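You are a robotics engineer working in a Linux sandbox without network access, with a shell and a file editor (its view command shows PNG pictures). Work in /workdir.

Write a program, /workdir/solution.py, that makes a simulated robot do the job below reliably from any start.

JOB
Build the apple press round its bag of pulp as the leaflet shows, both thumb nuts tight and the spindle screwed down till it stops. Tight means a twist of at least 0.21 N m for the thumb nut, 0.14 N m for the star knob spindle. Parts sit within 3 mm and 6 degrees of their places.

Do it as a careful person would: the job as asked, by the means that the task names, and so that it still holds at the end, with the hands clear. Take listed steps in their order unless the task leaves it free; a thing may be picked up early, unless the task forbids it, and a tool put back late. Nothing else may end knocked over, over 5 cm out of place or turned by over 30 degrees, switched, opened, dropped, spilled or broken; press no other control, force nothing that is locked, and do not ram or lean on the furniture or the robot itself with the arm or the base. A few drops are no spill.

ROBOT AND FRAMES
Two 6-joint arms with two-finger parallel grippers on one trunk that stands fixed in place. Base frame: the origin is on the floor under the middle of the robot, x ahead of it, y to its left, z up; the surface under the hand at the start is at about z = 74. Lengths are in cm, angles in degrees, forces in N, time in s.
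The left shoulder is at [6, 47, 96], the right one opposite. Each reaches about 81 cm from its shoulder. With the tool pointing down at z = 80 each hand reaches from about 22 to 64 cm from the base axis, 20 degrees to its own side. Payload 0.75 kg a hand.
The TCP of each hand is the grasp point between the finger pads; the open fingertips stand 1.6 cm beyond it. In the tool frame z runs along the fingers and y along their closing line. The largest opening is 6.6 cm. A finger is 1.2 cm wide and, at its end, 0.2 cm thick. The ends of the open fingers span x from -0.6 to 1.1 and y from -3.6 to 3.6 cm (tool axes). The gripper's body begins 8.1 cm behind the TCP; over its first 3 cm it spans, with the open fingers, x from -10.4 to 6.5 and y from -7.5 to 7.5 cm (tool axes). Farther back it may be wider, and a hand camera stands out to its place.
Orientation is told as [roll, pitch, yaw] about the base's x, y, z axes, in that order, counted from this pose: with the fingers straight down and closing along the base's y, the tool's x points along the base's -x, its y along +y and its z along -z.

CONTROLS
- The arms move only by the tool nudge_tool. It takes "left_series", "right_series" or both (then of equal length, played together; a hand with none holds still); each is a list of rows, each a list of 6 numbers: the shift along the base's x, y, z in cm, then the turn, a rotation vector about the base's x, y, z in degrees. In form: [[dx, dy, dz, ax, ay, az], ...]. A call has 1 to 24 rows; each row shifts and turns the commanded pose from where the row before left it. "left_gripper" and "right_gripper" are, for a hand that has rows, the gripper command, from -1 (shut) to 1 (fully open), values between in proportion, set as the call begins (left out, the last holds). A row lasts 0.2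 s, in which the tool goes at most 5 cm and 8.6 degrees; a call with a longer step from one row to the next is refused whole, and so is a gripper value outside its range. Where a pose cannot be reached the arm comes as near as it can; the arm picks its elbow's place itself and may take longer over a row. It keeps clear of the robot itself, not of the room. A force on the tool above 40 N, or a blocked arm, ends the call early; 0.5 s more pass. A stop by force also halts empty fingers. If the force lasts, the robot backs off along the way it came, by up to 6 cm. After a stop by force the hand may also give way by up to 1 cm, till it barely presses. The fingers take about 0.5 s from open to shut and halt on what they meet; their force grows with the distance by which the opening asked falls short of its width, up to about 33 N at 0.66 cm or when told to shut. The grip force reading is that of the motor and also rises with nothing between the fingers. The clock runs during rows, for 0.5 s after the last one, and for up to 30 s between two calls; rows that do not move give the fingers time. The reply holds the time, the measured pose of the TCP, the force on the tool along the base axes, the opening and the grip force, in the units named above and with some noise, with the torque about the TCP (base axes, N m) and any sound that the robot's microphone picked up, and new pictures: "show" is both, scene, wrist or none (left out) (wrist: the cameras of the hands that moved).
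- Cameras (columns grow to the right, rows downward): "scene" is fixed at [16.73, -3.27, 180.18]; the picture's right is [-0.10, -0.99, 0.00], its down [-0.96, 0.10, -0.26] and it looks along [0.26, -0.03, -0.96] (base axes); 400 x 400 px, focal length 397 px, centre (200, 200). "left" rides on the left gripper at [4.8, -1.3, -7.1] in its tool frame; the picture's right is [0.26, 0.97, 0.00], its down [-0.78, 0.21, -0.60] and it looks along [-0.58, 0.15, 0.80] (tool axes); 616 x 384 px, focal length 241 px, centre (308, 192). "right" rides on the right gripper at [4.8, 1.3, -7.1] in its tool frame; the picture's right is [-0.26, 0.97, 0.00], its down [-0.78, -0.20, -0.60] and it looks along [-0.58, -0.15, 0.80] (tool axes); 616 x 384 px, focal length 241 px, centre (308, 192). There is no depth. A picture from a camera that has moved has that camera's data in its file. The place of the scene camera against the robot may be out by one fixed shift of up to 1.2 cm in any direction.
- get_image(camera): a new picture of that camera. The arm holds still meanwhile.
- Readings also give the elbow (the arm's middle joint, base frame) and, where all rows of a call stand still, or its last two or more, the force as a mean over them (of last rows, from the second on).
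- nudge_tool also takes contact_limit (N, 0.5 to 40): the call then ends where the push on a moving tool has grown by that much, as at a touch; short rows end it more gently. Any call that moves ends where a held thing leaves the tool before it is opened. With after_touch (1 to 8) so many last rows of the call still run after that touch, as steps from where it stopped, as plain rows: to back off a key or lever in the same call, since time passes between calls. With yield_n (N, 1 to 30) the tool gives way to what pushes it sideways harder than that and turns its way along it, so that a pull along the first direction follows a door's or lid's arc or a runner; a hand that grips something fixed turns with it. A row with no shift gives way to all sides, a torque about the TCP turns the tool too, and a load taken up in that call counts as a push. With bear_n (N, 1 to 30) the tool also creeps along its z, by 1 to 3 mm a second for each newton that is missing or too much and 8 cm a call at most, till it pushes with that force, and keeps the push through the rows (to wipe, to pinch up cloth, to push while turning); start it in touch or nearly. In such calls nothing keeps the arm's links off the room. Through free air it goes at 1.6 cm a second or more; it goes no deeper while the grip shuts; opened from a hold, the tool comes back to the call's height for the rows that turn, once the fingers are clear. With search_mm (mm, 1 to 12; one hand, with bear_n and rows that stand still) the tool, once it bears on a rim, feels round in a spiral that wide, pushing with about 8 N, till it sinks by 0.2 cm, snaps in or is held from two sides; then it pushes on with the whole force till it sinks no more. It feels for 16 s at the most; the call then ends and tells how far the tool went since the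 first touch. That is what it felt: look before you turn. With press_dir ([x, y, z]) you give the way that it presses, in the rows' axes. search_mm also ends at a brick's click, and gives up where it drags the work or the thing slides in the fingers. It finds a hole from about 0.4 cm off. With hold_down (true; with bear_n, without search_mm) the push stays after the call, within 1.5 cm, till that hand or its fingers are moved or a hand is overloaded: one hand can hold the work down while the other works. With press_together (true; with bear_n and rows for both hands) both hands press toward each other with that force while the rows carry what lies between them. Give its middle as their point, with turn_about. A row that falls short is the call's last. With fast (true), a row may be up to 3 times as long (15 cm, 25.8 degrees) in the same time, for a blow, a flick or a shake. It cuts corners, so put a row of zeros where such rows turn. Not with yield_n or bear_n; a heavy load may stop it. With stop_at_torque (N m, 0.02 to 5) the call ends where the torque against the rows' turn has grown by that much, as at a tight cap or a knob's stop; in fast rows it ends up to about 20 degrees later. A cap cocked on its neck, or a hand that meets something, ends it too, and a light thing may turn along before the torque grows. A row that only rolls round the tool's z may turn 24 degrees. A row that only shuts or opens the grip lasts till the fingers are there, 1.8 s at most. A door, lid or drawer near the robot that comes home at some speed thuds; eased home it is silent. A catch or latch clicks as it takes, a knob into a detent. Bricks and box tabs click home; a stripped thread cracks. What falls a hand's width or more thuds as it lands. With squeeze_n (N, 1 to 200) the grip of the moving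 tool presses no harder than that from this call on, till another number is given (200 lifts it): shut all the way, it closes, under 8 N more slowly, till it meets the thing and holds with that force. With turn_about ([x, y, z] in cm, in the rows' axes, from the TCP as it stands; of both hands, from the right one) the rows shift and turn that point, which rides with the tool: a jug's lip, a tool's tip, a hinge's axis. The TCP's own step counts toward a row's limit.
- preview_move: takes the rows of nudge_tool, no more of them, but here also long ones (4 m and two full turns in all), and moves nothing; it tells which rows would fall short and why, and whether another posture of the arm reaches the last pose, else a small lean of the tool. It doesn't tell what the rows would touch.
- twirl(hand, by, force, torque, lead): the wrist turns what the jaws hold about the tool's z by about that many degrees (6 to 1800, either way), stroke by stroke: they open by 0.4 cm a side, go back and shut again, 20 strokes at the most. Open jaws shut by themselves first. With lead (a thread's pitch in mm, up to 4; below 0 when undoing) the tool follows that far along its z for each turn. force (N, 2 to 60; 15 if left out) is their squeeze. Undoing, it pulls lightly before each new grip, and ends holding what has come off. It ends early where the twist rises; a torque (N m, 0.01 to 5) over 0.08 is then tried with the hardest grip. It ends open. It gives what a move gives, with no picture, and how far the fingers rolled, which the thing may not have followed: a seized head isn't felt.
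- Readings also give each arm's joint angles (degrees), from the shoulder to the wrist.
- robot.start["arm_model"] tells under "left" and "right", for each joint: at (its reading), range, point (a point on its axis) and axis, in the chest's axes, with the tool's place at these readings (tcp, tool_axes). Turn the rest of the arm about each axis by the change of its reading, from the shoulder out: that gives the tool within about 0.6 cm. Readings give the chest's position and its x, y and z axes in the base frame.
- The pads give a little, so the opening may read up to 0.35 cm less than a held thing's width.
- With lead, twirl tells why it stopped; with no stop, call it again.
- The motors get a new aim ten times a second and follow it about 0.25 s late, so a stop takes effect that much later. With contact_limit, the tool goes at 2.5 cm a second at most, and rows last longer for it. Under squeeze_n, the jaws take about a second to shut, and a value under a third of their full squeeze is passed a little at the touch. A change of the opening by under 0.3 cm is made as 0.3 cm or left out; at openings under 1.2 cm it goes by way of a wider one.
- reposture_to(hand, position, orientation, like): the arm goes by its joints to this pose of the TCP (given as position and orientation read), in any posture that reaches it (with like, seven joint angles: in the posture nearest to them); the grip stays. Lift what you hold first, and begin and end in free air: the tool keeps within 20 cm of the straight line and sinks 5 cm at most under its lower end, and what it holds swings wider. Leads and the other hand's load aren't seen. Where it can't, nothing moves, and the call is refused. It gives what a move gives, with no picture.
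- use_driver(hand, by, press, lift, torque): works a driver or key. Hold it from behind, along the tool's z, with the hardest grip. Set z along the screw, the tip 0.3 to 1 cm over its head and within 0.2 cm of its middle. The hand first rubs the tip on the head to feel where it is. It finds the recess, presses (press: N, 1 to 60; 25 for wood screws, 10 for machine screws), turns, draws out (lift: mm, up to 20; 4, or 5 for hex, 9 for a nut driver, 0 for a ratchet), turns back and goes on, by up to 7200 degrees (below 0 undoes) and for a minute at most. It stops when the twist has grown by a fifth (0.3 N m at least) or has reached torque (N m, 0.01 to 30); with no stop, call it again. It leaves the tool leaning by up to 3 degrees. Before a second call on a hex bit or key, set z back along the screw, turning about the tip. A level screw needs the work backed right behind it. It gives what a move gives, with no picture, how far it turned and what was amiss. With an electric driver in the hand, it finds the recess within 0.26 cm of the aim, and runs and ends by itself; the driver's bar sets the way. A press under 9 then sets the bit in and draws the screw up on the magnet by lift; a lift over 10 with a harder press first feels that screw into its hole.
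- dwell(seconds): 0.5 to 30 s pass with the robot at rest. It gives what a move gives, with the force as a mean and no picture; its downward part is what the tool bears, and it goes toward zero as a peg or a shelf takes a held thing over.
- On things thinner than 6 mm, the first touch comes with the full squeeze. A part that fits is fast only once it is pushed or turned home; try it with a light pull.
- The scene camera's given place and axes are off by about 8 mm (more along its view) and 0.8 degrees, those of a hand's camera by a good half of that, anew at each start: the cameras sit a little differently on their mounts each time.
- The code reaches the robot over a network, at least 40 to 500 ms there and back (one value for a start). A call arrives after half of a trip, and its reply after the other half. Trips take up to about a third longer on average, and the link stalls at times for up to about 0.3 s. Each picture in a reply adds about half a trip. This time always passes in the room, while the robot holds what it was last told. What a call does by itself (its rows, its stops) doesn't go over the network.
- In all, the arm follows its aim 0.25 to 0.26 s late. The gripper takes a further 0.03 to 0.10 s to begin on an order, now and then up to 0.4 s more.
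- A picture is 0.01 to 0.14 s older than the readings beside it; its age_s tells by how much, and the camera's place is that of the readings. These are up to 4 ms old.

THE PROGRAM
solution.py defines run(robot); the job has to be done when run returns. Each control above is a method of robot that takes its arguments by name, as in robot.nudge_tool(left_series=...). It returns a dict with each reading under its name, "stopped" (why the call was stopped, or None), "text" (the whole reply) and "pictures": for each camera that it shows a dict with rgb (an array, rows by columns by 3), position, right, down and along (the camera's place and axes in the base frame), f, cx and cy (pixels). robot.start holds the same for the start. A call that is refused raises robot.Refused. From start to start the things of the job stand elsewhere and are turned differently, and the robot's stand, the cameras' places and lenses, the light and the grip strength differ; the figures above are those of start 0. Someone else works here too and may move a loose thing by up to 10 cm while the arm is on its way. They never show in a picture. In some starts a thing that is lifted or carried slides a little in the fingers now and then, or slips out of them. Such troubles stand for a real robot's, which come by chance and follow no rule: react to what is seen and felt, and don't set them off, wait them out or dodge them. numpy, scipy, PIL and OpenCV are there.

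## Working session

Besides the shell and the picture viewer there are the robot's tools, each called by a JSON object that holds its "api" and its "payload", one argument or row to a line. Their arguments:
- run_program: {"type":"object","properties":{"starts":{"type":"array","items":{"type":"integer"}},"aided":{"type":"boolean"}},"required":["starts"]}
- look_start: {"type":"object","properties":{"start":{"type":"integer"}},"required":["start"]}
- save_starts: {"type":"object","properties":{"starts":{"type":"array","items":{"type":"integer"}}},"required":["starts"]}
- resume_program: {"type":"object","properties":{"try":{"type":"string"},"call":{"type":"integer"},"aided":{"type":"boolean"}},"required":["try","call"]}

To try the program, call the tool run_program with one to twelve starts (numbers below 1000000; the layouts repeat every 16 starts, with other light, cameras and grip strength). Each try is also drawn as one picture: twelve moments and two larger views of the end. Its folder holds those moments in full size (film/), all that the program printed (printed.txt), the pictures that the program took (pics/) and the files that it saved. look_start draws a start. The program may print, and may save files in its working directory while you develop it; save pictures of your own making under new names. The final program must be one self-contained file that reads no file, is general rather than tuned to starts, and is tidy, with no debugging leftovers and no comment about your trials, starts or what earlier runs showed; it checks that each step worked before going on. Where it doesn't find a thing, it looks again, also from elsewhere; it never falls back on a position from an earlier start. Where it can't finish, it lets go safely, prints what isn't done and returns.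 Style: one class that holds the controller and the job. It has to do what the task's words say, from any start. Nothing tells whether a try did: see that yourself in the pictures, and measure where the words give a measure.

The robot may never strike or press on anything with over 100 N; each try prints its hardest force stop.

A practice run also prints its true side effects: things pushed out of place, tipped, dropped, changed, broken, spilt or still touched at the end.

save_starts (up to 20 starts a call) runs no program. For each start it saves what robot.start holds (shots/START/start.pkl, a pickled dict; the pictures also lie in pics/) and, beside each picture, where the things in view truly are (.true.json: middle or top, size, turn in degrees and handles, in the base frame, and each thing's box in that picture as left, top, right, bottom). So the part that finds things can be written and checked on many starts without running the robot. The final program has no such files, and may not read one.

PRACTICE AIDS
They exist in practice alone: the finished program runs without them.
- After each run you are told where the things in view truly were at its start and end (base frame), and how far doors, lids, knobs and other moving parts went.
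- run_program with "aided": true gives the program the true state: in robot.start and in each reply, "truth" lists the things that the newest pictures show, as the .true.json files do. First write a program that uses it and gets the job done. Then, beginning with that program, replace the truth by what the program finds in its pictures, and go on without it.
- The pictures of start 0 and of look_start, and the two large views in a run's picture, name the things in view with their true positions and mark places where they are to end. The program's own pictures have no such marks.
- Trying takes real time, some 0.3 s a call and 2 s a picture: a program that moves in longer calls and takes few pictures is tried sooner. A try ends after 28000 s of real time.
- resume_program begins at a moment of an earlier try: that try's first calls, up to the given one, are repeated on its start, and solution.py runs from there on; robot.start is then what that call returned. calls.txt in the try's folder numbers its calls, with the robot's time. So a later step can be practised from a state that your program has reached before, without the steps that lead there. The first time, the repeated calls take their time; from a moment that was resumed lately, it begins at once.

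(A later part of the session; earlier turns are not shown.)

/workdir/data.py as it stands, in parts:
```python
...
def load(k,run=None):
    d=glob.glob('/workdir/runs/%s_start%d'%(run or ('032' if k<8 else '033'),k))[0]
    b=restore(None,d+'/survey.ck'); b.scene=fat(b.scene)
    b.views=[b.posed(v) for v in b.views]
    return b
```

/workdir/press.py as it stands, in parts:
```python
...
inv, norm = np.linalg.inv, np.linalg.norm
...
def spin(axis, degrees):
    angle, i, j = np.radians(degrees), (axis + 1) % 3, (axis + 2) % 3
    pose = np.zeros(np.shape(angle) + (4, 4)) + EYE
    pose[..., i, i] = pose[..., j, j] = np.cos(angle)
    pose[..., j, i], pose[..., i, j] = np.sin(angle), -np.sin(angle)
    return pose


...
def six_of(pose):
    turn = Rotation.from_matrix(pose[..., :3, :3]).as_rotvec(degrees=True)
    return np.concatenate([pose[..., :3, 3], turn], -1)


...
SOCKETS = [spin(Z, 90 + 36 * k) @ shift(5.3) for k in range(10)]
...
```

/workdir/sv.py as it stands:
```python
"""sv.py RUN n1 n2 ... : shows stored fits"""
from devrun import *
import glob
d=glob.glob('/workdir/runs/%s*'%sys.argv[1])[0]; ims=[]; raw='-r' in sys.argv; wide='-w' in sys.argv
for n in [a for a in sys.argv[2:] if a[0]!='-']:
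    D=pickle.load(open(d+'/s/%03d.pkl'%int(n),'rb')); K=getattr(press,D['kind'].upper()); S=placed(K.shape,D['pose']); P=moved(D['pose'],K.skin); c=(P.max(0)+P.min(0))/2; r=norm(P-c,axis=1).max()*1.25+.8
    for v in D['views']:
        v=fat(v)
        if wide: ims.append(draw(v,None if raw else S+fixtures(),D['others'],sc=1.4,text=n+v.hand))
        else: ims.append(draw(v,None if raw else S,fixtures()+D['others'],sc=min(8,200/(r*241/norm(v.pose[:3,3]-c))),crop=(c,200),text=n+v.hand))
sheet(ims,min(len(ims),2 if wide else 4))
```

View /workdir/v/m1.png

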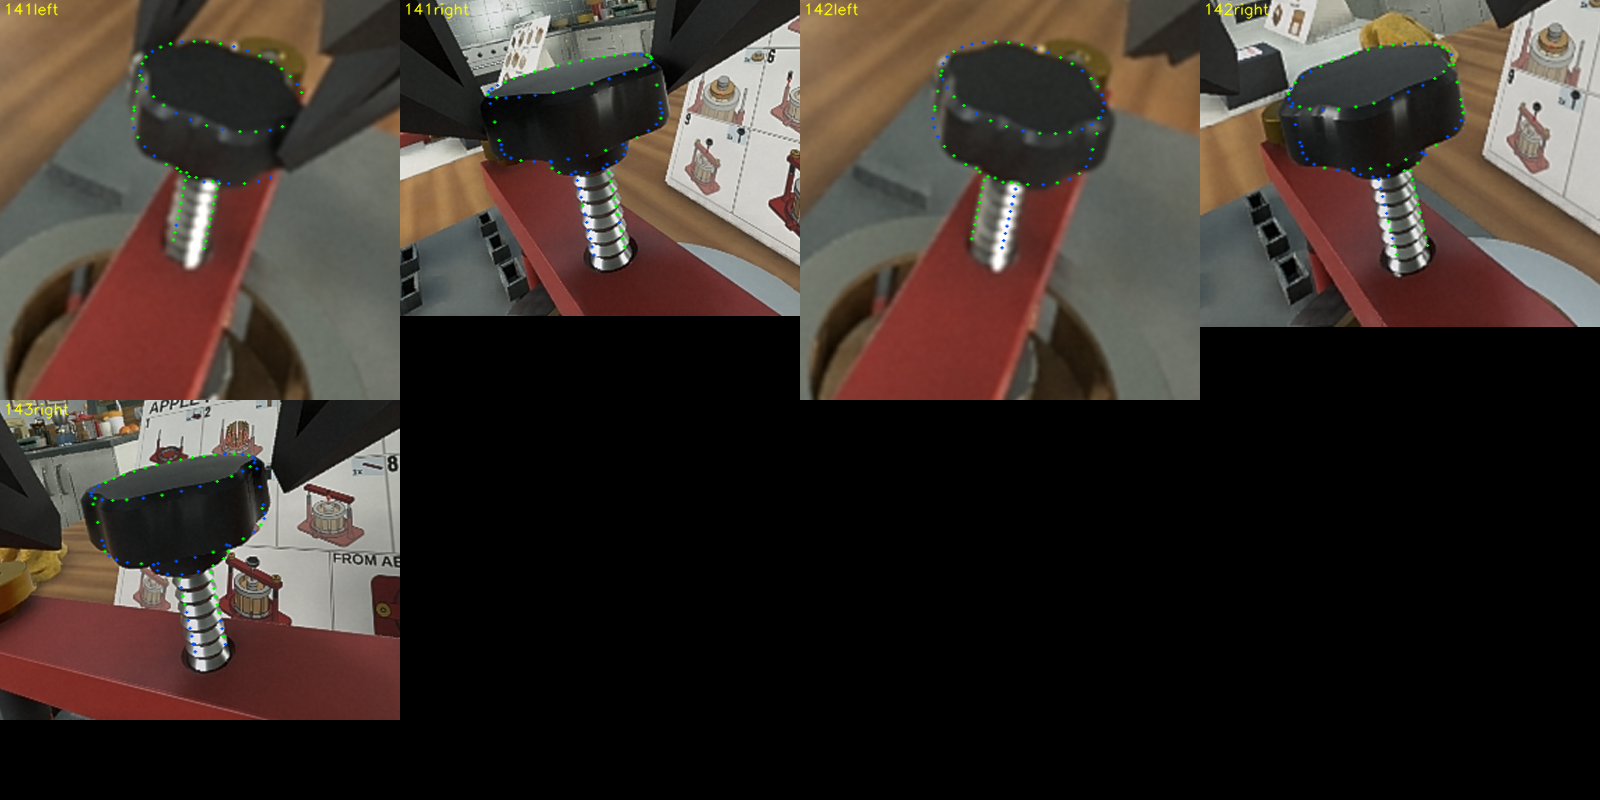

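```bash
cd /workdir && ./lf 035 11 "STEP 2" 70 150; grep -n "STEP\|TROUBLE" runs/035_start11/log.txt
```

```text
STEP 2 stave 339
MOVE stave left w2.37 h8.45 t30 cost 1.9 drop 0.00 [ 8.5 22.4  0.8]->[-5.   1.6  3.5]
part [ 0.04 -0.01  0.    0.04 -0.15  0.81] 0.88 89
at [ 0.09  0.02 -0.05] [ 0.09  0.02 -0.05] shut 2.3 2.37 [-0.03 -0.03  0.02]
lift [ 0.05 -0.01  0.14] 2.3 [-0.7  0.3 -4. ]
watch namespace(cost=np.float64(3.359910450777776), index=np.int64(438)) (array([ -8.17,  25.96, -12.63]), np.float64(0.08866442974493385))
grip [ 0.02 -0.04 -0.09  0.55 -0.87  1.09] 0.78 196
enter [0. 0. 0.] [-0.01  0.07  0.07] [ 0.7 -0.6  1.4]
grip [-0.03  0.01  0.04  0.15  0.4  -0.07] 0.77 151
seat [-0.04 -0.06 -0.07] [ 1.1 -1.3  3.7]
part [-0.03 -0.06 -0.04  0.06 -0.43  0.72] 0.85 179
MOVE stave right w0.98 h8.38 t24 cost 2.0 drop 0.00 [-5.1  1.6  3.5]->[-5.  -1.6  3.5]
part [ 0.11  0.03  0.    0.18 -0.36 -0.7 ] 0.76 93
at [-0.    0.2  -0.07] [-0.01  0.07 -0.04] shut 0.9 0.98 [-0.03  0.03  0.01]
lift [ 0.02 -0.06  0.37] 0.9 [ 0.3  0.  -3.9]
watch namespace(cost=np.float64(2.4519576618683976), index=np.int64(211)) (array([  7.88, -17.34,  -8.84]), np.float64(-0.15509675063085346))
grip [-0.03 -0.05 -0.02 -0.37 -0.01  0.74] 0.82 188
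enter [0. 0. 0.] [-0.   -0.04 -0.61] [-0.2 -0.4  5.2]
enter [-0.   -0.02  0.  ] [ 0.06  0.04 -0.33] [-2.7 -1.8  1.1]
enter [0.04 0.   0.  ] [-0.01 -0.18 -0.6 ] [0.6 0.4 4. ]
enter [ 0.03 -0.11  0.  ] [-0.24 -0.06 -0.67] [3.6 1.3 8.2]
grip [-0.02  0.01 -0.02 -0.19  0.46  0.01] 0.83 188
enter [0. 0. 0.] [ 0.1  -0.01 -0.07] [1.3 0.9 2.2]
grip [-0.    0.02  0.03 -0.01  0.68 -0.2 ] 0.81 150
seat [-0.02 -0.11 -0.01] [-1.4  0.4  2.4]
part [-0.04 -0.04 -0.04 -0.15  0.14  0.32] 0.85 169
MOVE stave right w0.98 h8.38 t24 cost 2.1 drop 0.00 [-5.1 -1.7  3.5]->[-5.   1.6  3.5]
part [-0.01 -0.01  0.01 -0.04  0.03  0.13] 0.77 93
at [-0.3  -0.06 -0.49] [ 0.01  0.07 -0.16] shut 0.9 0.98 [-0.03 -0.1   0.13]
lift [-0.04  0.11  0.42] 0.9 [-0.1 -0.3 -4. ]
watch namespace(cost=np.float64(2.5030367071175674), index=np.int64(211)) (array([  8.34, -17.13,  -8.84]), np.float64(0.021473867953989))
grip [-0.04  0.07 -0.    0.06 -0.69 -0.72] 0.78 200
enter [0. 0. 0.] [-0.22 -0.29 -0.65] [1.4 1.6 7.9]
enter [-0.13 -0.18  0.  ] [-0.05 -0.12 -0.36] [1.4 2.4 2.6]
enter [-0.16 -0.25  0.  ] [-0.04  0.04 -0.56] [-0.5  0.3  5.6]
enter [-0.18 -0.22  0.  ] [0.26 0.31 0.13] [-4.6 -3.   1.5]
grip [-0.01 -0.02 -0.01 -0.42 -0.58 -0.28] 0.79 157
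seat [ 0.01 -0.01 -0.02] [-8.  -7.4  4.8]
part [ 0.02  0.01 -0.01 -0.06 -0.1   0.07] 0.73 166
MOVE stave right w0.98 h8.38 t24 cost 2.0 drop 0.00 [-5.   1.6  3.5]->[-5.  -1.6  3.5]
part [ 0.06 -0.02  0.   -0.09 -0.4   0.12] 0.76 93
at [-0.07  0.    0.08] [-0.07  0.    0.08] shut 0.9 0.98 [ 0.08  0.04 -0.1 ]
lift [0.09 0.12 0.5 ] 0.9 [-0.5 -0.2 -3.1]
watch namespace(cost=np.float64(2.380985189983119), index=np.int64(0)) (array([  8.51, -20.43,  -8.81]), np.float64(-0.2113802721808068))
grip [-0.03 -0.11 -0.   -0.57 -0.53  0.63] 0.8 175
enter [0. 0. 0.] [ 0.07 -0.03 -0.08] [2.6 1.2 1.8]
grip [-0.01  0.01  0.02  0.05  0.81 -0.11] 0.77 149
seat [ 0.03 -0.03  0.19] [1.9 0.9 2.4]
part [-0.01  0.   -0.01 -0.05  0.47 -0.29] 0.78 156
MOVE stave right w0.98 h8.38 t24 cost 2.1 drop 0.00 [-5.1 -1.6  3.5]->[-5.   1.6  3.5]
part [-0.   -0.02  0.   -0.16  0.    0.16] 0.77 93
at [-0.3   0.07 -0.33] [-0.16  0.01 -0.1 ] shut 0.9 0.98 [0.13 0.03 0.11]
lift [0.01 0.01 0.04] 0.9 [-1.4 -1.8 -2.6]
watch namespace(cost=np.float64(2.004994611192067), index=np.int64(0)) (array([  8.43, -17.08,  -9.1 ]), np.float64(0.022696079636537903))
grip [-0.06 -0.14 -0.02 -0.76 -0.19 -0.71] 0.81 201
enter [0. 0. 0.] [-0.07 -0.08 -0.59] [0.9 0.9 7.1]
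enter [-0.04 -0.05  0.  ] [ 0.12 -0.04 -0.34] [1.5 0.6 2.9]
enter [ 0.03 -0.08  0.  ] [-0.04  0.01 -0.66] [-0.1  1.   5.1]
enter [ 0.01 -0.07  0.  ] [-0.08 -0.16 -0.63] [-0.1 -0.6  5.8]
grip [-0.03  0.01  0.01  0.39  0.12 -0.09] 0.8 201
enter [0. 0. 0.] [0.05 0.   0.06] [-2. -1.  1.]
grip [ 0.01 -0.01 -0.01  0.02  0.67 -0.21] 0.77 158
seat [ 0.03 -0.1  -0.03] [1.8 1.8 3.9]
part [ 0.01  0.07 -0.03  0.32  0.43  0.35] 0.78 174
MOVE stave right w0.98 h8.38 t24 cost 2.0 drop 0.00 [-5.   1.7  3.5]->[-5.  -1.6  3.5]
part [ 0.01 -0.02  0.   -0.12 -0.11  0.  ] 0.74 93
at [-0.07 -0.03 -0.01] [-0.07 -0.03 -0.01] shut 0.9 0.98 [0.09 0.14 0.01]
lift [0.12 0.02 0.33] 0.9 [ 2.2  2.1 -3.6]
watch namespace(cost=np.float64(2.3764505466203456), index=np.int64(0)) (array([  8.78, -20.46,  -8.85]), np.float64(-0.19973702958611614))
grip [ 0.36 -0.   -0.45  0.28 -3.42  0.99] 0.71 168
31:STEP 0 stave 155
64:TROUBLE the stave has slid in the fingers
86:STEP 1 stave 238
145:STEP 2 stave 339
```

```bash
cd /workdir && grep -n "STEP\|TROUBLE" runs/035_start1/log.txt | head -24 | tr '\n' ' '; echo; ./lf 035 1 "STEP 3" 64 130
```

```text
31:STEP 0 stave 177 54:STEP 1 stave 218 88:TROUBLE the stave doesn't go in 115:TROUBLE the stave doesn't go in 144:TROUBLE the stave doesn't go in 151:TROUBLE the stave has slid in the fingers 201:TROUBLE the stave doesn't go in 226:STEP 2 stave 514 248:STEP 3 stave 553 275:STEP 4 stave 582 297:STEP 5 stave 620 324:STEP 6 stave 654 346:STEP 7 stave 687 368:STEP 8 stave 716 390:STEP 9 stave 750 413:STEP 10 hoop 787 436:STEP 11 bag 823 476:STEP 12 plate 876 512:STEP 13 sleeve 922 535:STEP 14 sleeve 952 573:STEP 15 beam 996 596:STEP 16 nut 1024 673:STEP 17 nut 1216 755:STEP 18 spindle 1420 
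STEP 3 stave 553
MOVE stave left w0.98 h8.38 t12 cost 2.8 drop 0.40 [ 8.5 16.6  0.8]->[3.1 4.3 3.5]
part [-0.01 -0.    0.    0.09  0.15 -0.45] 0.8 90
at [ 0.1  -0.06  0.1 ] [0.03 0.03 0.02] shut 0.87 0.98 [ 0.02 -0.05  0.07]
lift [ 0.06 -0.05  0.03] 0.87 [ 0.4  0.2 -2.9]
watch namespace(cost=np.float64(4.1432590167253736), index=np.int64(308)) (array([12.  , 26.39, -7.71]), np.float64(0.264476080256
grip [-0.05  0.07  0.04  0.27  0.55 -0.19] 0.73 188
enter [0. 0. 0.] [ 0.01 -0.01 -0.28] [ 1.1 -0.2  2.5]
grip [ 0.01 -0.02 -0.06 -0.23 -0.22 -0.04] 0.72 153
seat [-0.02  0.05  0.65] [ 0.3 -1.6  2.2]
grip [-0.03 -0.01 -0.03 -0.12 -0.13  0.21] 0.74 147
seat [-0.04  0.06  0.38] [-4.   2.7  1.4]
part [ 0.    0.02 -0.01 -0.04  0.2  -0.15] 0.72 177
STEP 4 stave 582
MOVE stave left w0.98 h7.88 t48 cost 2.9 drop 0.00 [ 0.  34.   0.8]->[-0.  -5.3  3.5]
part [ 0.    0.01  0.01 -0.14 -0.    0.55] 0.84 86
at [ 0.05 -0.   -0.03] [ 0.05 -0.   -0.03] shut 0.87 0.98 [-0.06 -0.01  0.01]
lift [-0.14 -0.08 -0.12] 0.87 [ 1.3 -0.5 -4.5]
watch namespace(cost=np.float64(3.82558964121531), index=np.int64(307)) (array([11.3 , 21.36, -6.42]), np.float64(0.24695100446229
grip [0.02 0.06 0.02 1.34 0.72 0.06] 0.85 111
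enter [0. 0. 0.] [-0.03 -0.07 -0.2 ] [0.  1.4 2.7]
grip [-0.01  0.01  0.01 -1.28 -0.74 -0.49] 0.82 91
seat [-0.06 -0.11  0.18] [ 0.5 -1.   3.2]
part [-0.02 -0.05  0.01 -0.04 -0.12 -0.05] 0.77 168
STEP 5 stave 620
MOVE stave left w0.98 h8.38 t12 cost 1.7 drop 0.00 [ 0.  28.2  0.8]->[0.  5.3 3.5]
part [-0.03 -0.03  0.   -0.12  0.19 -0.76] 0.8 90
at [ 0.09 -0.05 -0.  ] [-0.04  0.01  0.07] shut 0.87 0.98 [ 0.08 -0.04  0.05]
lift [ 0.01 -0.02 -0.11] 0.87 [ 0.3 -0.6 -3.3]
watch namespace(cost=np.float64(4.153377615478894), index=np.int64(81)) (array([20.14, -2.51, -5.4 ]), np.float64(0.62320649677717
grip [-0.03  0.09  0.04 -0.1   0.41  0.19] 0.72 183
enter [0. 0. 0.] [-0.02  0.   -0.21] [0.4 0.3 2.1]
grip [ 0.   -0.   -0.04 -0.17 -0.08  0.34] 0.74 150
seat [ 0.03 -0.01  0.24] [ 1.4 -1.1  2.5]
grip [ 0.02  0.   -0.03 -0.05 -0.32  0.03] 0.75 144
seat [ 0.03 -0.03  0.07] [0.3 0.4 2.1]
part [ 0.02 -0.03 -0.03  0.1  -0.21  0.69] 0.74 176
STEP 6 stave 654
MOVE stave left w0.98 h8.38 t24 cost 1.3 drop 0.00 [ 0.  22.4  0.8]->[-3.1 -4.3  3.5]
part [-0.04  0.    0.01  0.09  0.07 -0.84] 0.78 90
at [-0.1   0.08 -0.16] [-0.02  0.02 -0.05] shut 0.87 0.98 [0.   0.   0.04]
lift [-0.03  0.02 -0.01] 0.87 [ 0.5  0.1 -3.6]
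watch namespace(cost=np.float64(2.853284995673669), index=np.int64(351)) (array([ 3.55, 19.98, -5.4 ]), np.float64(0.0939027588972
grip [ 0.01 -0.01 -0.09 -0.01 -0.4   0.57] 0.76 185
enter [0. 0. 0.] [ 0.02 -0.04  0.02] [ 0.8 -0.7  2.4]
grip [-0.01 -0.01 -0.01 -0.02 -0.38  0.28] 0.76 142
seat [ 0.04  0.03 -0.  ] [ 0.9 -0.3  4.2]
part [ 0.01  0.01  0.05 -0.29 -0.28 -0.56] 0.76 178
STEP 7 stave 687
MOVE stave left w0.98 h8.38 t12 cost 1.3 drop 0.00 [ 0.  16.6  0.8]->[-3.1  4.3  3.5]
part [-0.04 -0.04  0.01 -0.08  0.15 -0.72] 0.81 90
at [ 0.06  0.01 -0.08] [ 0.06  0.01 -0.08] shut 0.87 0.98 [-0.07 -0.01 -0.01]
lift [ 0.04 -0.07  0.14] 0.87 [ 0.6 -0.7 -4. ]
watch namespace(cost=np.float64(4.179246805333882), index=np.int64(216)) (array([15.64, 12.94, -5.4 ]), np.float64(0.6426783435520
grip [-0.06 -0.11 -0.06 -0.22  0.16  0.4 ] 0.72 180
enter [0. 0. 0.] [-0.04  0.08 -0.13] [-0.2 -0.2  1.4]
grip [ 0.05  0.02  0.02 -0.04  0.67 -0.31] 0.68 137
seat [-0.12 -0.06  0.03] [-3.4  5.3  2.8]
part [ 0.09 -0.02 -0.01  0.32 -0.93  0.08] 0.75 160
STEP 8 stave 716
MOVE stave left w0.98 h8.38 t12 cost 1.2 drop 0.00 [-8.5 34.   0.8]->[-5.  -1.6  3.5]
part [-0.02 -0.01 -0.    0.03  0.03 -0.7 ] 0.76 90
at [ 0.04 -0.04 -0.01] [ 0.04 -0.04 -0.01] shut 0.87 0.98 [-0.13  0.02 -0.03]
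lift [-0.07 -0.1  -0.15] 0.87 [ 0.5  0.7 -4.2]
```

```bash
cd /workdir && ./lf 035 1 "STEP 1 " 100 130 | awk '/STEP 2/{exit} 1' | cut -c1-110; ./lf 035 11 "STEP 0 " 100 130 | awk '/STEP 2/{exit} 1' | grep -v "^watch"
```

```text
STEP 1 stave 218
MOVE stave left w0.98 h8.23 t18 cost 5.9 drop 0.70 [ 8.5 28.2  0.8]->[5.  1.6 3.5]
part [ 0.   -0.    0.01 -0.08  0.02  0.22] 0.79 38
at [ 0.01  0.05 -0.21] [ 0.01  0.05 -0.21] shut 0.87 0.98 [-0.02 -0.04  0.13]
lift [0.   0.07 0.08] 0.87 [ 3.9 -2.2 -3.7]
watch namespace(cost=np.float64(2.9447869552271686), index=np.int64(126)) (array([20.26,  1.11, -5.4 ]), np.fl
grip [-0.04 -0.01  0.02  1.57  0.36 -1.92] 0.77 144
enter [0. 0. 0.] [-0.13 -0.01 -0.3 ] [ 0.4 -0.9  4.4]
grip [ 0.   -0.02 -0.    0.87  0.05  1.4 ] 0.78 134
seat [0.32 0.07 0.76] [ 0.9 -0.3  1.4]
grip [-0.03  0.02  0.    0.43  0.28 -0.62] 0.77 149
enter [0. 0. 0.] [-0.01 -0.01 -0.49] [-7.9  6.4  5.8]
enter [-0.01 -0.    0.  ] [-0.16  0.03 -0.49] [ 5.6 -4.   9. ]
enter [-0.1   0.02  0.  ] [ 0.08  0.15 -0.47] [ 5.8 -3.2  9.4]
enter [-0.05  0.11  0.  ] [ 0.04 -0.03 -0.49] [ 4.5 -2.5  8.8]
grip [ 0.01 -0.03  0.03  1.04 -0.38 -0.76] 0.73 151
enter [0. 0. 0.] [-0.08 -0.   -0.46] [ 6.3 -3.5 10.2]
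enter [-0.05 -0.    0.  ] [-0.02 -0.1  -0.48] [11.  -7.   4.5]
enter [-0.06 -0.06  0.  ] [ 0.1   0.03 -0.51] [10.2 -7.1  3.8]
enter [ 0.   -0.05  0.  ] [-0.01  0.02 -0.46] [ 7.4 -2.8 11.1]
TROUBLE the stave doesn't go in
MOVE stave left w0.97 h8.42 t17 cost 5.6 drop 0.40 [5.  1.6 3.5]->[5.  1.6 3.5]
watch namespace(cost=np.float64(2.376431176732225), index=np.int64(0)) (array([20.3 ,  1.24, -6.27]), np.float
grip [-0.07  0.07  0.28 -1.07 -2.73  3.46] 0.74 153
enter [0. 0. 0.] [-0.03  0.05 -0.32] [ 6.3 -3.8  9.1]
enter [-0.02  0.03  0.  ] [-0.13 -0.06 -0.33] [ 6.1 -3.9  6.6]
enter [-0.1 -0.   0. ] [ 0.07  0.03 -0.43] [ 1.  -0.5  2.2]
enter [-0.06  0.02  0.  ] [ 0.11  0.11 -0.34] [ 4.4 -2.8  5.2]
grip [ 0.15 -0.09 -0.3  -0.05 -0.45 -1.86] 0.83 148
enter [0. 0. 0.] [-0.12  0.13 -0.68] [ 4.4 -2.4  9.2]
enter [-0.07  0.08  0.  ] [ 0.    0.03 -0.7 ] [ 2.5 -0.7  6.5]
enter [-0.07  0.1   0.  ] [-0.07 -0.01 -0.67] [ 5.9 -3.5  8. ]
enter [-0.12  0.09  0.  ] [-0.08  0.   -0.7 ] [ 5.1 -1.6  7.6]
grip [-0.01  0.08 -0.05 -0.44 -2.55 -1.24] 0.72 118
enter [0. 0. 0.] [-0.16  0.13 -0.59] [ 1.3 -1.1  2.3]
enter [-0.1   0.08  0.  ] [-0.12  0.03 -0.55] [ 2.1 -0.1  3.1]
enter [-0.17  0.1   0.  ] [ 0.02  0.04 -0.65] [ 2.2 -0.9  3.7]
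enter [-0.15  0.12  0.  ] [-0.02  0.05 -0.66] [ 0.1 -0.1  3.3]
TROUBLE the stave doesn't go in
MOVE stave left w0.97 h8.28 t23 cost 8.4 drop 0.00 [ 8.5 28.2  0.8]->[ 8.5 28.2  0.8]
watch namespace(cost=np.float64(5.297624716498132), index=np.int64(305)) (array([ 11.99,  38.07, -18.52]), np.
grip [-0.04 -0.06 -0.02 -2.24 -0.16  0.96] 0.85 116
enter [0. 0. 0.] [ 0.08 -0.   -0.01] [-2.7  1.2  1. ]
grip [ 0.08  0.02 -0.03 -0.6   2.78 -0.28] 0.87 87
seat [0.02 0.45 0.1 ] [-6.   2.4  4.2]
grip [-0.05 -0.01  0.07 -0.32  0.36 -0.31] 0.86 132
enter [0. 0. 0.] [-0.08  0.06 -0.57] [-2.7  0.8  6.6]
enter [-0.05  0.03  0.  ] [ 0.02 -0.08 -0.55] [-5.5  1.6  6.8]
enter [-0.04 -0.02  0.  ] [-0.03 -0.01 -0.55] [ 1.9 -1.4  8.2]
enter [-0.05 -0.02  0.  ] [ 0.    0.01 -0.56] [ 1.4 -0.9  8.4]
grip [-0.07  0.08  0.24 -0.85  0.19  0.24] 0.83 129
enter [0. 0. 0.] [-0.04  0.01 -0.41] [ 1.7 -0.6  7.7]
enter [-0.02  0.01  0.  ] [ 0.03  0.01 -0.41] [-1.4  0.   7.3]
enter [-0.01  0.01  0.  ] [ 0.   -0.04 -0.4 ] [ 2.2 -2.1  8.6]
enter [-0.   -0.01  0.  ] [-0.01 -0.09 -0.38] [ 4.5 -2.2 10.6]
TROUBLE the stave doesn't go in
MOVE stave left w0.97 h8.59 t20 cost 3.6 drop 0.70 [5.  1.6 3.5]->[5.  1.6 3.5]
watch namespace(cost=np.float64(2.8994553966088126), index=np.int64(126)) (array([20.27,  1.07, -5.4 ]), np.fl
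grip [ 0.33 -0.22 -0.85 -0.9  -3.7   1.39] 0.67 100
TROUBLE the stave has slid in the fingers
MOVE stave left w0.97 h7.63 t23 cost 8.4 drop 0.00 [ 8.5 28.2  0.8]->[ 8.5 28.2  0.8]
watch namespace(cost=np.float64(4.977669764221738), index=np.int64(214)) (array([ 24.11,  22.03, -15.15]), np.
grip [-0.25  0.11  0.47  0.89 -0.31  0.61] 0.7 104
enter [0. 0. 0.] [ 0.04 -0.06  0.01] [ 0.  -0.3  1.9]
grip [-0.03  0.01  0.04  0.6  -0.69  0.33] 0.67 87
seat [0.04 0.23 0.06] [-1.7  1.1  5.4]
part [ 0.12  0.16  0.05  0.64 -0.87  0.46] 0.82 138
MOVE stave left w0.98 h8.23 t18 cost 5.8 drop 0.70 [ 8.6 28.4  0.9]->[5.  1.6 3.5]
part [-0.06 -0.06  0.   -0.16  0.35  0.6 ] 0.73 38
at [ 0.01 -0.01 -0.13] [ 0.01 -0.01 -0.13] shut 0.87 0.98 [-0.08  0.11  0.03]
lift [ 0.07 -0.03  0.23] 0.87 [ 3.4 -1.5 -2.8]
watch namespace(cost=np.float64(3.0176219837807166), index=np.int64(126)) (array([20.27,  1.06, -5.4 ]), np.fl
grip [-0.04 -0.03  0.06  0.53 -0.49 -1.35] 0.69 136
enter [0. 0. 0.] [ 0.02 -0.   -0.02] [ 1.8 -0.7  2.5]
grip [ 0.02 -0.06 -0.03  2.27  0.41 -0.23] 0.77 130
seat [0.32 0.05 0.75] [ 1.8 -0.7  2.5]
grip [-0.01 -0.01  0.03  0.5   0.2   0.17] 0.76 150
enter [0. 0. 0.] [-0.13  0.09 -0.49] [-8.2  5.8  4.1]
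enter [-0.08  0.06  0.  ] [-0.05  0.06 -0.48] [ 3.8 -2.2  8.8]
enter [-0.11  0.09  0.  ] [-0.12  0.06 -0.47] [ 6.  -3.1  8.5]
enter [-0.18  0.13  0.  ] [-0.02 -0.02 -0.47] [ 2.1 -0.6  7.9]
grip [ 0.02  0.01 -0.01 -0.8  -3.51  1.46] 0.8 145
enter [0. 0. 0.] [-0.03  0.06 -0.48] [ 6.6 -3.8  7.8]
enter [-0.02  0.04  0.  ] [-0.06  0.04 -0.47] [ 1.5 -1.5  4.4]
enter [-0.05  0.06  0.  ] [-0.01  0.01 -0.48] [ 0.8 -0.1  3.1]
enter [-0.06  0.06  0.  ] [-0.12  0.03 -0.45] [ 3.9 -2.7  5. ]
TROUBLE the stave doesn't go in
MOVE stave left w0.97 h8.29 t21 cost 4.9 drop 0.70 [5.  1.6 3.5]->[5.  1.6 3.5]
watch namespace(cost=np.float64(2.510727900241368), index=np.int64(0)) (array([20.39,  1.05, -5.61]), np.float
grip [ 0.01 -0.01 -0.03  0.29 -0.91 -0.51] 0.77 131
enter [0. 0. 0.] [ 0.02  0.02 -0.49] [-1.1  0.1  3.6]
enter [0.01 0.01 0.  ] [-0.06  0.03 -0.49] [ 6.1 -3.1  8.4]
enter [-0.02  0.03  0.  ] [ 0.06 -0.07 -0.5 ] [ 0.5 -0.8  6.6]
enter [ 0.02 -0.01  0.  ] [-0.04  0.02 -0.47] [ 3.2 -1.4  7.2]
grip [ 0.06  0.01 -0.08 -2.08 -1.43 -0.69] 0.77 110
enter [0. 0. 0.] [ 0.03 -0.02  0.13] [ 2.9 -1.8  0.9]
grip [-0.04 -0.02  0.06  1.27  0.22  0.38] 0.79 97
seat [0.17 0.08 0.51] [ 2.9 -1.8  0.9]
part [ 0.05  0.01 -0.02  0.25 -0.83  0.26] 0.82 129
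STEP 0 stave 155
MOVE stave left w2.37 h8.45 t30 cost 9.8 drop 0.00 [ 8.5 34.   0.8]->[-5.   1.6  3.5]
part [ 0.04 -0.01  0.02 -0.09  0.37  1.02] 0.84 92
at [-0.04  0.22 -0.08] [-0.01  0.08 -0.07] shut 2.3 2.37 [-0.   -0.04  0.05]
lift [0.03 0.11 0.14] 2.3 [-0.2 -1.1 -4.4]
grip [ 0.02 -0.02 -0.13  0.43 -1.16  0.78] 0.77 196
enter [0. 0. 0.] [-0.04 -0.02 -0.1 ] [ 0.2 -1.2  3.1]
grip [-0.01 -0.01  0.02  0.46  0.39  1.2 ] 0.78 152
seat [-0.02  0.07  0.07] [ 0.9 -1.6  2.7]
part [-0.03  0.01 -0.03 -0.19 -0.17 -0.05] 0.82 184
MOVE stave left w2.37 h7.76 t60 cost 5.9 drop 0.00 [-5.1  1.6  3.5]->[ 5.  -1.6  3.5]
part [-0.    0.07  0.01  0.45  0.32 -0.27] 0.78 93
at [ 0.07 -0.01 -0.17] [ 0.07 -0.01 -0.17] shut 2.3 2.37 [ 0.02 -0.11  0.24]
lift [0.07 0.02 0.14] 2.3 [ 3.9 -6.9 -4.3]
grip [-0.91 -0.19  0.42  0.26  1.51 -1.02] 0.76 131
TROUBLE the stave has slid in the fingers
MOVE stave left w2.40 h9.02 t58 cost 3.2 drop 0.00 [ 5.  -1.6  3.5]->[ 5.  -1.6  3.5]
grip [-0.11  0.08  0.16 -0.03 -0.37 -0.13] 0.75 146
enter [0. 0. 0.] [ 0.06 -0.19  0.05] [-1.6  2.7  1.2]
grip [ 0.    0.01 -0.02  0.16 -0.36  0.56] 0.78 116
seat [0.01 0.21 0.22] [-5.3  8.8  2.6]
grip [-0.01  0.02  0.02 -0.34  0.69 -0.57] 0.79 107
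seat [-0.02  0.05 -0.53] [ 3.4 -4.1 -0.9]
part [-0.04  0.08  0.    0.57 -0.04 -1.46] 0.82 185
STEP 1 stave 238
MOVE stave left w2.37 h8.45 t30 cost 10.1 drop 0.00 [ 8.5 28.2  0.8]->[-5.   1.6  3.5]
part [-0.03 -0.02  0.02 -0.06  0.27  0.77] 0.85 92
at [ 0.05  0.21 -0.07] [ 0.02 -0.03 -0.04] shut 2.3 2.37 [ 0.08 -0.05  0.07]
lift [0.08 0.02 0.06] 2.3 [-1.1 -0.3 -4.3]
grip [-0.07 -0.02 -0.06 -1.13 -0.76 -1.23] 0.73 197
enter [0. 0. 0.] [-0.25  0.01 -0.55] [ 3.4 -3.5  7.2]
enter [-0.15  0.01  0.  ] [-0.13  0.08 -0.53] [ 3.1 -3.   5.6]
enter [-0.23  0.05  0.  ] [-0.1   0.01 -0.71] [ 2.2 -3.5  5.7]
enter [-0.29  0.06  0.  ] [ 0.13  0.03 -0.71] [-3.2  4.1  6.4]
grip [-0.09 -0.04 -0.04  0.44  4.21  1.2 ] 0.78 196
enter [0. 0. 0.] [ 0.09  0.   -0.19] [ 2.3 -0.8  3. ]
grip [-0.   -0.01  0.02 -0.2  -0.14 -0.35] 0.76 158
seat [-0.08 -0.03  0.21] [ 1.2 -0.5  3.3]
part [-0.05 -0.04 -0.04 -0.15 -0.2   0.65] 0.87 184
MOVE stave right w2.56 h8.97 t42 cost 6.2 drop 0.70 [-5.1  1.6  3.5]->[5.  1.6 3.5]
part [ 0.06 -0.03 -0.01  0.02 -0.16 -0.41] 0.83 92
at [ 0.15 -0.21 -0.03] [ 0.1  -0.09 -0.05] shut 2.46 2.56 [-0.01  0.07  0.13]
lift [-0.07 -0.07  0.15] 2.46 [ 2.1  1.9 -3.7]
grip [-0.06  0.05 -0.04  1.51  1.8   0.9 ] 0.76 182
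enter [0. 0. 0.] [-0.06 -0.07 -0.5 ] [ 0.6 -0.7  2. ]
enter [-0.04 -0.04  0.  ] [-0.11 -0.16 -0.53] [0.8 1.8 3.6]
enter [-0.11 -0.14  0.  ] [ 0.07 -0.01 -0.4 ] [-0.4  0.8  2.2]
enter [-0.06 -0.15  0.  ] [ 0.06  0.05 -0.46] [-0.4  0.7  1.9]
grip [ 0.   -0.02  0.03 -0.71 -0.84 -0.3 ] 0.76 182
enter [0. 0. 0.] [ 0.05 -0.08  0.14] [-2.  -1.6  1.3]
grip [ 0.02  0.   -0.   -0.11  0.14 -0.13] 0.76 163
seat [-0.01  0.02  0.54] [-2.  -1.6  1.3]
part [ 0.01  0.01 -0.05 -0.08  0.03 -0.44] 0.78 178
```

```bash
cd /workdir && awk '/STEP 1 /{f=1} f' runs/035_start1/log.txt | head -24 | cut -c1-200; python sv.py 035_start1 -w 15 16
```

```text
STEP 1 stave 218
MOVE stave left w0.98 h8.23 t18 cost 5.9 drop 0.70 [ 8.5 28.2  0.8]->[5.  1.6 3.5]
  fix left 0.72 95 [-0.   -0.03 -0.05  0.06 -0.08  0.01]
part [ 0.   -0.    0.01 -0.08  0.02  0.22] 0.79 38
  [s14 call 127]
at [ 0.01  0.05 -0.21] [ 0.01  0.05 -0.21] shut 0.87 0.98 [-0.02 -0.04  0.13]
lift [0.   0.07 0.08] 0.87 [ 3.9 -2.2 -3.7]
watch namespace(cost=np.float64(2.9447869552271686), index=np.int64(126)) (array([20.26,  1.11, -5.4 ]), np.float64(0.11623854711358353))
  fix right 0.77 148 [-0.   -0.04 -0.02  0.1   0.1  -0.19]
  fix left 0.82 94 [ 0.04  0.01  0.07  0.   -0.02 -0.05]
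grip [-0.04 -0.01  0.02  1.57  0.36 -1.92] 0.77 144
  [s15 call 144]
enter [0. 0. 0.] [-0.13 -0.01 -0.3 ] [ 0.4 -0.9  4.4]
  fix right 0.82 145 [ 0.   -0.04 -0.01  0.08  0.09 -0.18]
  fix left 0.85 81 [ 0.01 -0.02  0.01  0.02 -0.01  0.  ]
grip [ 0.   -0.02 -0.    0.87  0.05  1.4 ] 0.78 134
  [s16 call 150]
seat [0.32 0.07 0.76] [ 0.9 -0.3  1.4]
  fix right 0.83 148 [ 0.   -0.02 -0.01  0.06  0.06 -0.11]
  fix left 0.85 89 [ 0.01 -0.03  0.01  0.03 -0.   -0.02]
grip [-0.03  0.02  0.    0.43  0.28 -0.62] 0.77 149
  [s17 call 155]
enter [0. 0. 0.] [-0.01 -0.01 -0.49] [-7.9  6.4  5.8]
enter [-0.01 -0.    0.  ] [-0.16  0.03 -0.49] [ 5.6 -4.   9. ]
```

```bash
cd /workdir && python sv.py 035_start1 15 16 17 18; python - <<'E'
from devrun import *
for n in 15,16,17,18:
    D=pickle.load(open('runs/035_start1/s/%03d.pkl'%n,'rb')); print(n,six_of(inv(SOCKETS[8])@D['pose']),six_of(inv(SOCKETS[8]@spin(Z,180))@D['pose']), [v.joints for v in D['views']][1])
E
```

```text
15 [ 0.11  0.1   5.64 -0.33 -0.79  2.48] [  -0.11   -0.1     5.64   -1.23    0.52 -177.52] [ 38.35  52.76  41.39  13.97  68.74 145.86]
16 [ 0.32 -0.03  4.26 -0.19 -1.28 -0.98] [ -0.32   0.03   4.26   2.    -0.3  179.  ] [ 37.95  55.36  38.98  15.14  69.68 143.04]
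17 [ 0.08  0.09  5.45 -0.11 -0.25  1.01] [  -0.08   -0.09    5.45   -0.39    0.17 -178.98] [ 37.8   55.64  36.13  15.55  72.92 144.89]
18 [ 0.06  0.21  5.45  0.63 -0.87  1.28] [  -0.06   -0.21    5.45   -1.36   -0.99 -178.71] [ 37.83  56.02  35.28  15.61  73.89 144.35]
```

View /workdir/v/m.png

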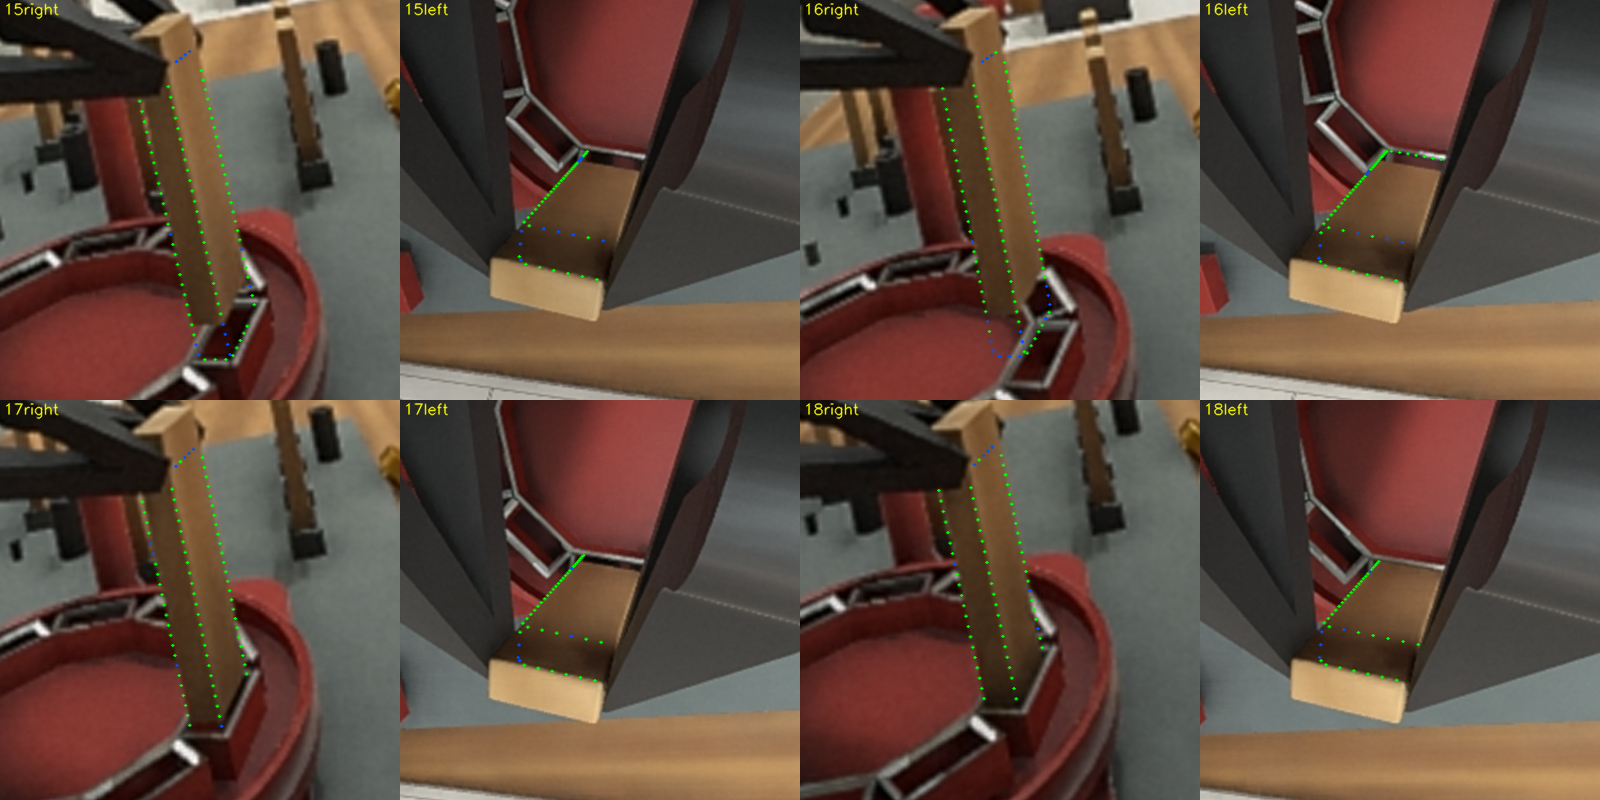

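```bash
cd /workdir && python sv.py 035_start1 -w 15 17; ls runs/035_start1/s | head -3; ls -d runs/035_start1*
```

```text
001.pkl
002.pkl
003.pkl
runs/035_start1
runs/035_start10
runs/035_start11
```

View /workdir/v/m.png

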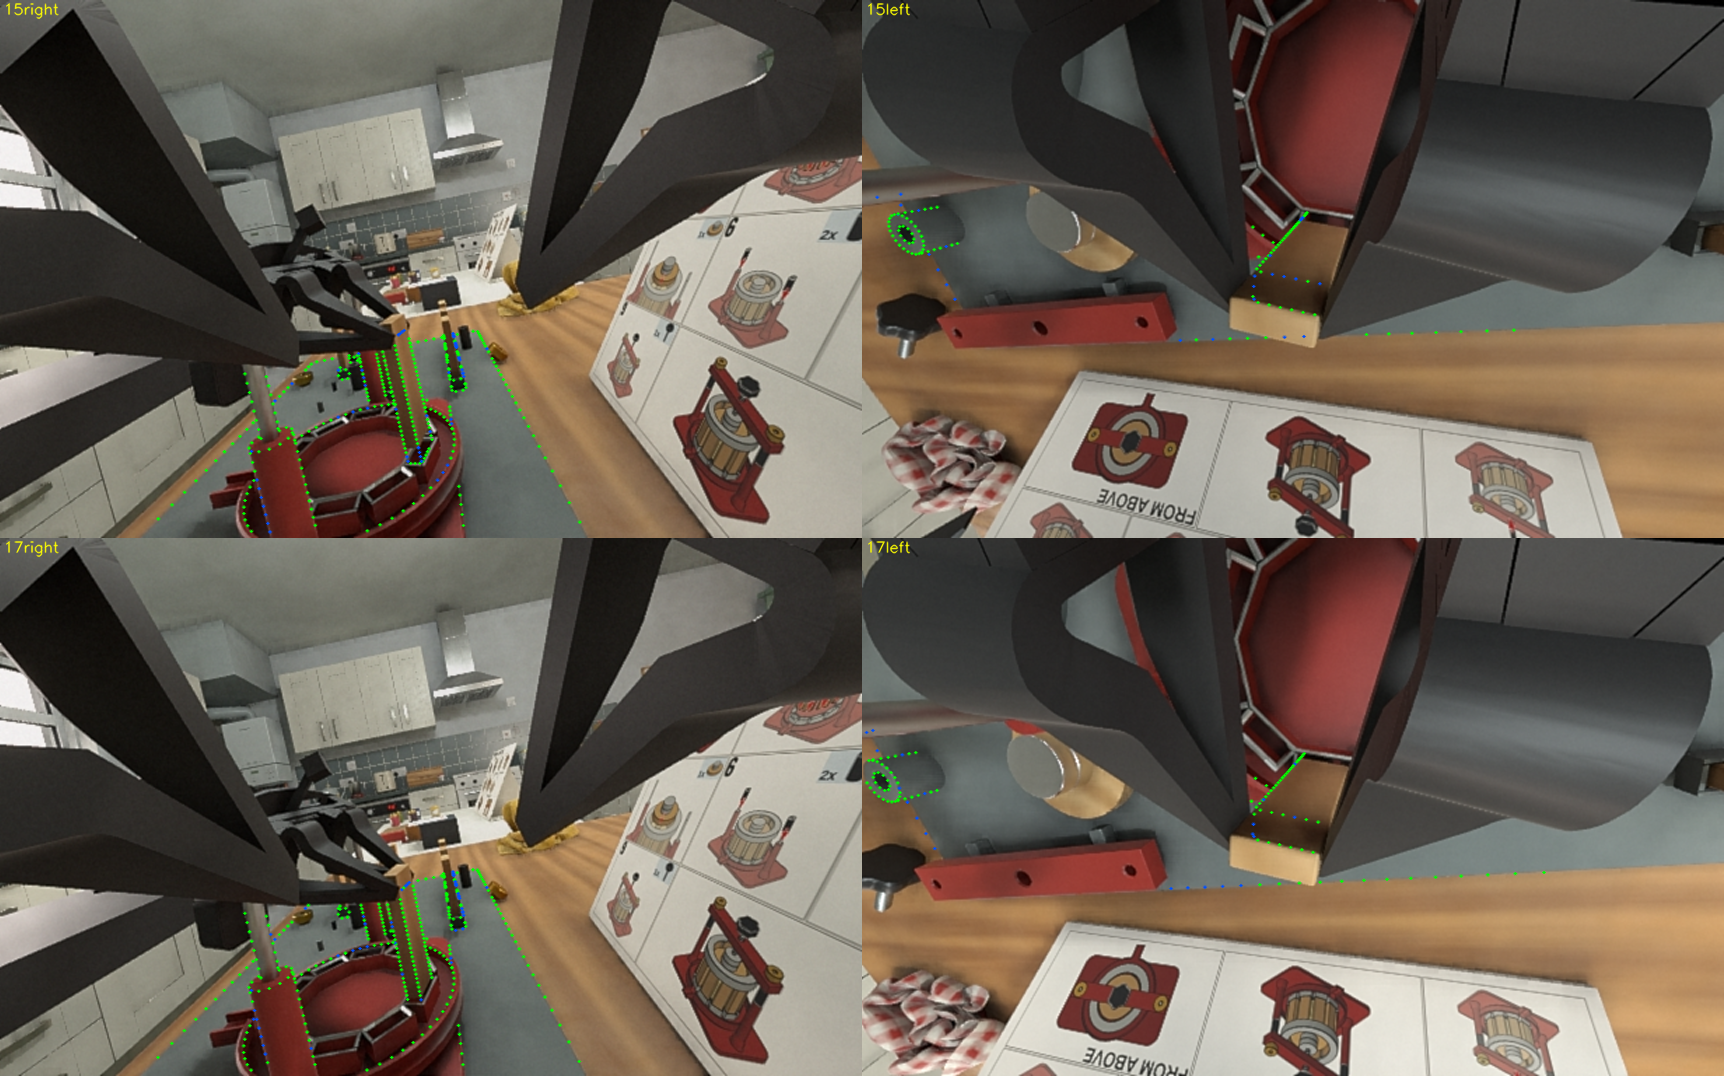

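```bash
cd /workdir && sed -i "s#glob.glob('/workdir/runs/%s\*'%sys.argv\[1\])\[0\]#sorted(glob.glob('/workdir/runs/%s*'%sys.argv[1]))[0]#" sv.py && python sv.py 035_start1 15 16 17 18
```

```text
(no output)
```

View /workdir/v/m.png

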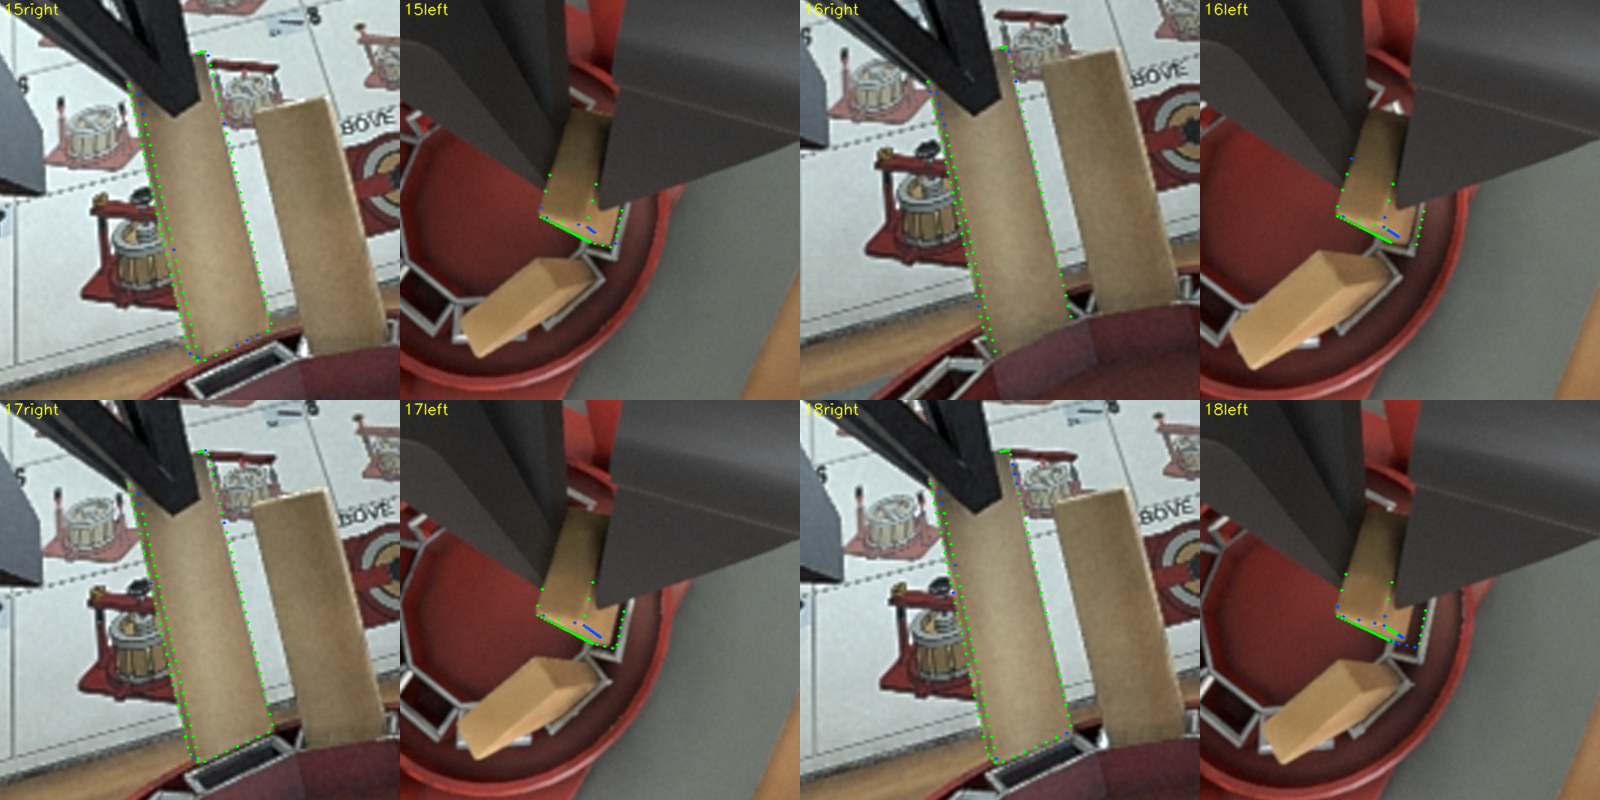

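```bash
cd /workdir && cat > st.py <<'E'
import sys,glob,re
for d in sorted(glob.glob('runs/%s_start*'%sys.argv[1]),key=lambda s:int(s.split('start')[1])):
    out=[]
    for l in open(d+'/log.txt'):
        w=l.split()
        if not w: continue
        if w[0]=='STEP': out.append(' %s:'%w[1])
        elif w[0]=='MOVE': out.append(w[2][0].upper()+w[5][1:])
        elif w[0]=='enter': out.append('.')
        elif w[0]=='seat': out.append('s')
        elif w[0]=='TROUBLE':
            if not out[-1].endswith('!!!'): out[-1]+='!'
        elif w[0]=='identify' and out: out.append('?')
        elif w[0]=='END': out.append(' END')
    print(d.split('start')[1],''.join(out))
E
python st.py 035
```

```text
0  END
1  0:L30..s 1:L18.s........!L17............!L23.s........!L20!L23.sL18.s........!L21.....s 2:L30.s 3:L12.ss 4:L48.s 5:L12.ss 6:L24.s 7:L12.s 8:L12.s 9:L12.s 10:R24.s 11:R36.ss.s 12:R30.....ss 13:L6.s 14:L42.ss.s 15:R42.s 16:L12.s 17:L42.ss 18:R48!!! END
2  0:L42.sR48.s 1:L42.sR30.s 2:L36.sR12.s 3:L36.sR30..s 4:L36..sR36..s 5:L60.s 6:L60!L60.s 7:L36.s 8:L48..sR18.s.s 9:L48.s 10:R12.s 11:R24.s 12:R24.s 13:L36.s 14:L18.sR18.s 15:R36.ss 16:L36.s 17:R36.s! 18:R48!!! END
4  0:L30.sL60.ss 1:L30.sR42.s 2:L36..sL54.s 3:L30.sR36.s 4:L24.sR36..s 5:L42..s 6:L48.s 7:L36..s 8:L30.....s 9:L30.s 10:R24.s 11:R30.s 12:R30.....s 13:?L30.s 14:R66.s 15:R36.s 16:L30.s 17:L6!?R30.s 18:R48??!???????!!! END
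6  0:L30.s 1:L18.s 2:L30.s 3:L12.s 4:L48.s 5:L12.s 6:L24.s 7:L12.s 8:L18.s 9:L12.s 10:R24.s 11:R36!!! END
9  0:L30.sR6.s 1:L30.sR6.s 2:L30.sR6.s 3:L36.sR0.s 4:L30.sR12..s 5:L36!L35!L35!L35!L35!L35!L35!L35!L35!L35!L35!L35! END
10  0:L30...sL60..s 1:L30..sR42.s 2:L30.sL54.s 3:L42.....sR42.s 4:L24.sR36..s 5:L42.ss 6:L42..s 7:L36...s 8:L30.ss 9:L30.s 10:R24.s 11:R30.s 12:R30.s 13:L30.s 14:L66.s 15:R36............!R37.s 16:L30.s 17:R18..s 18:R42????!????!????!??????!???!?!?!???????? END
11  0:L30.sL60!L58.ss 1:L30.....sR42.....s 2:L30.sR24.....sR24....sR24.sR24.....sR24..s.sR24.sR24.....sR24.sR24.sR24.sR24..s END
```

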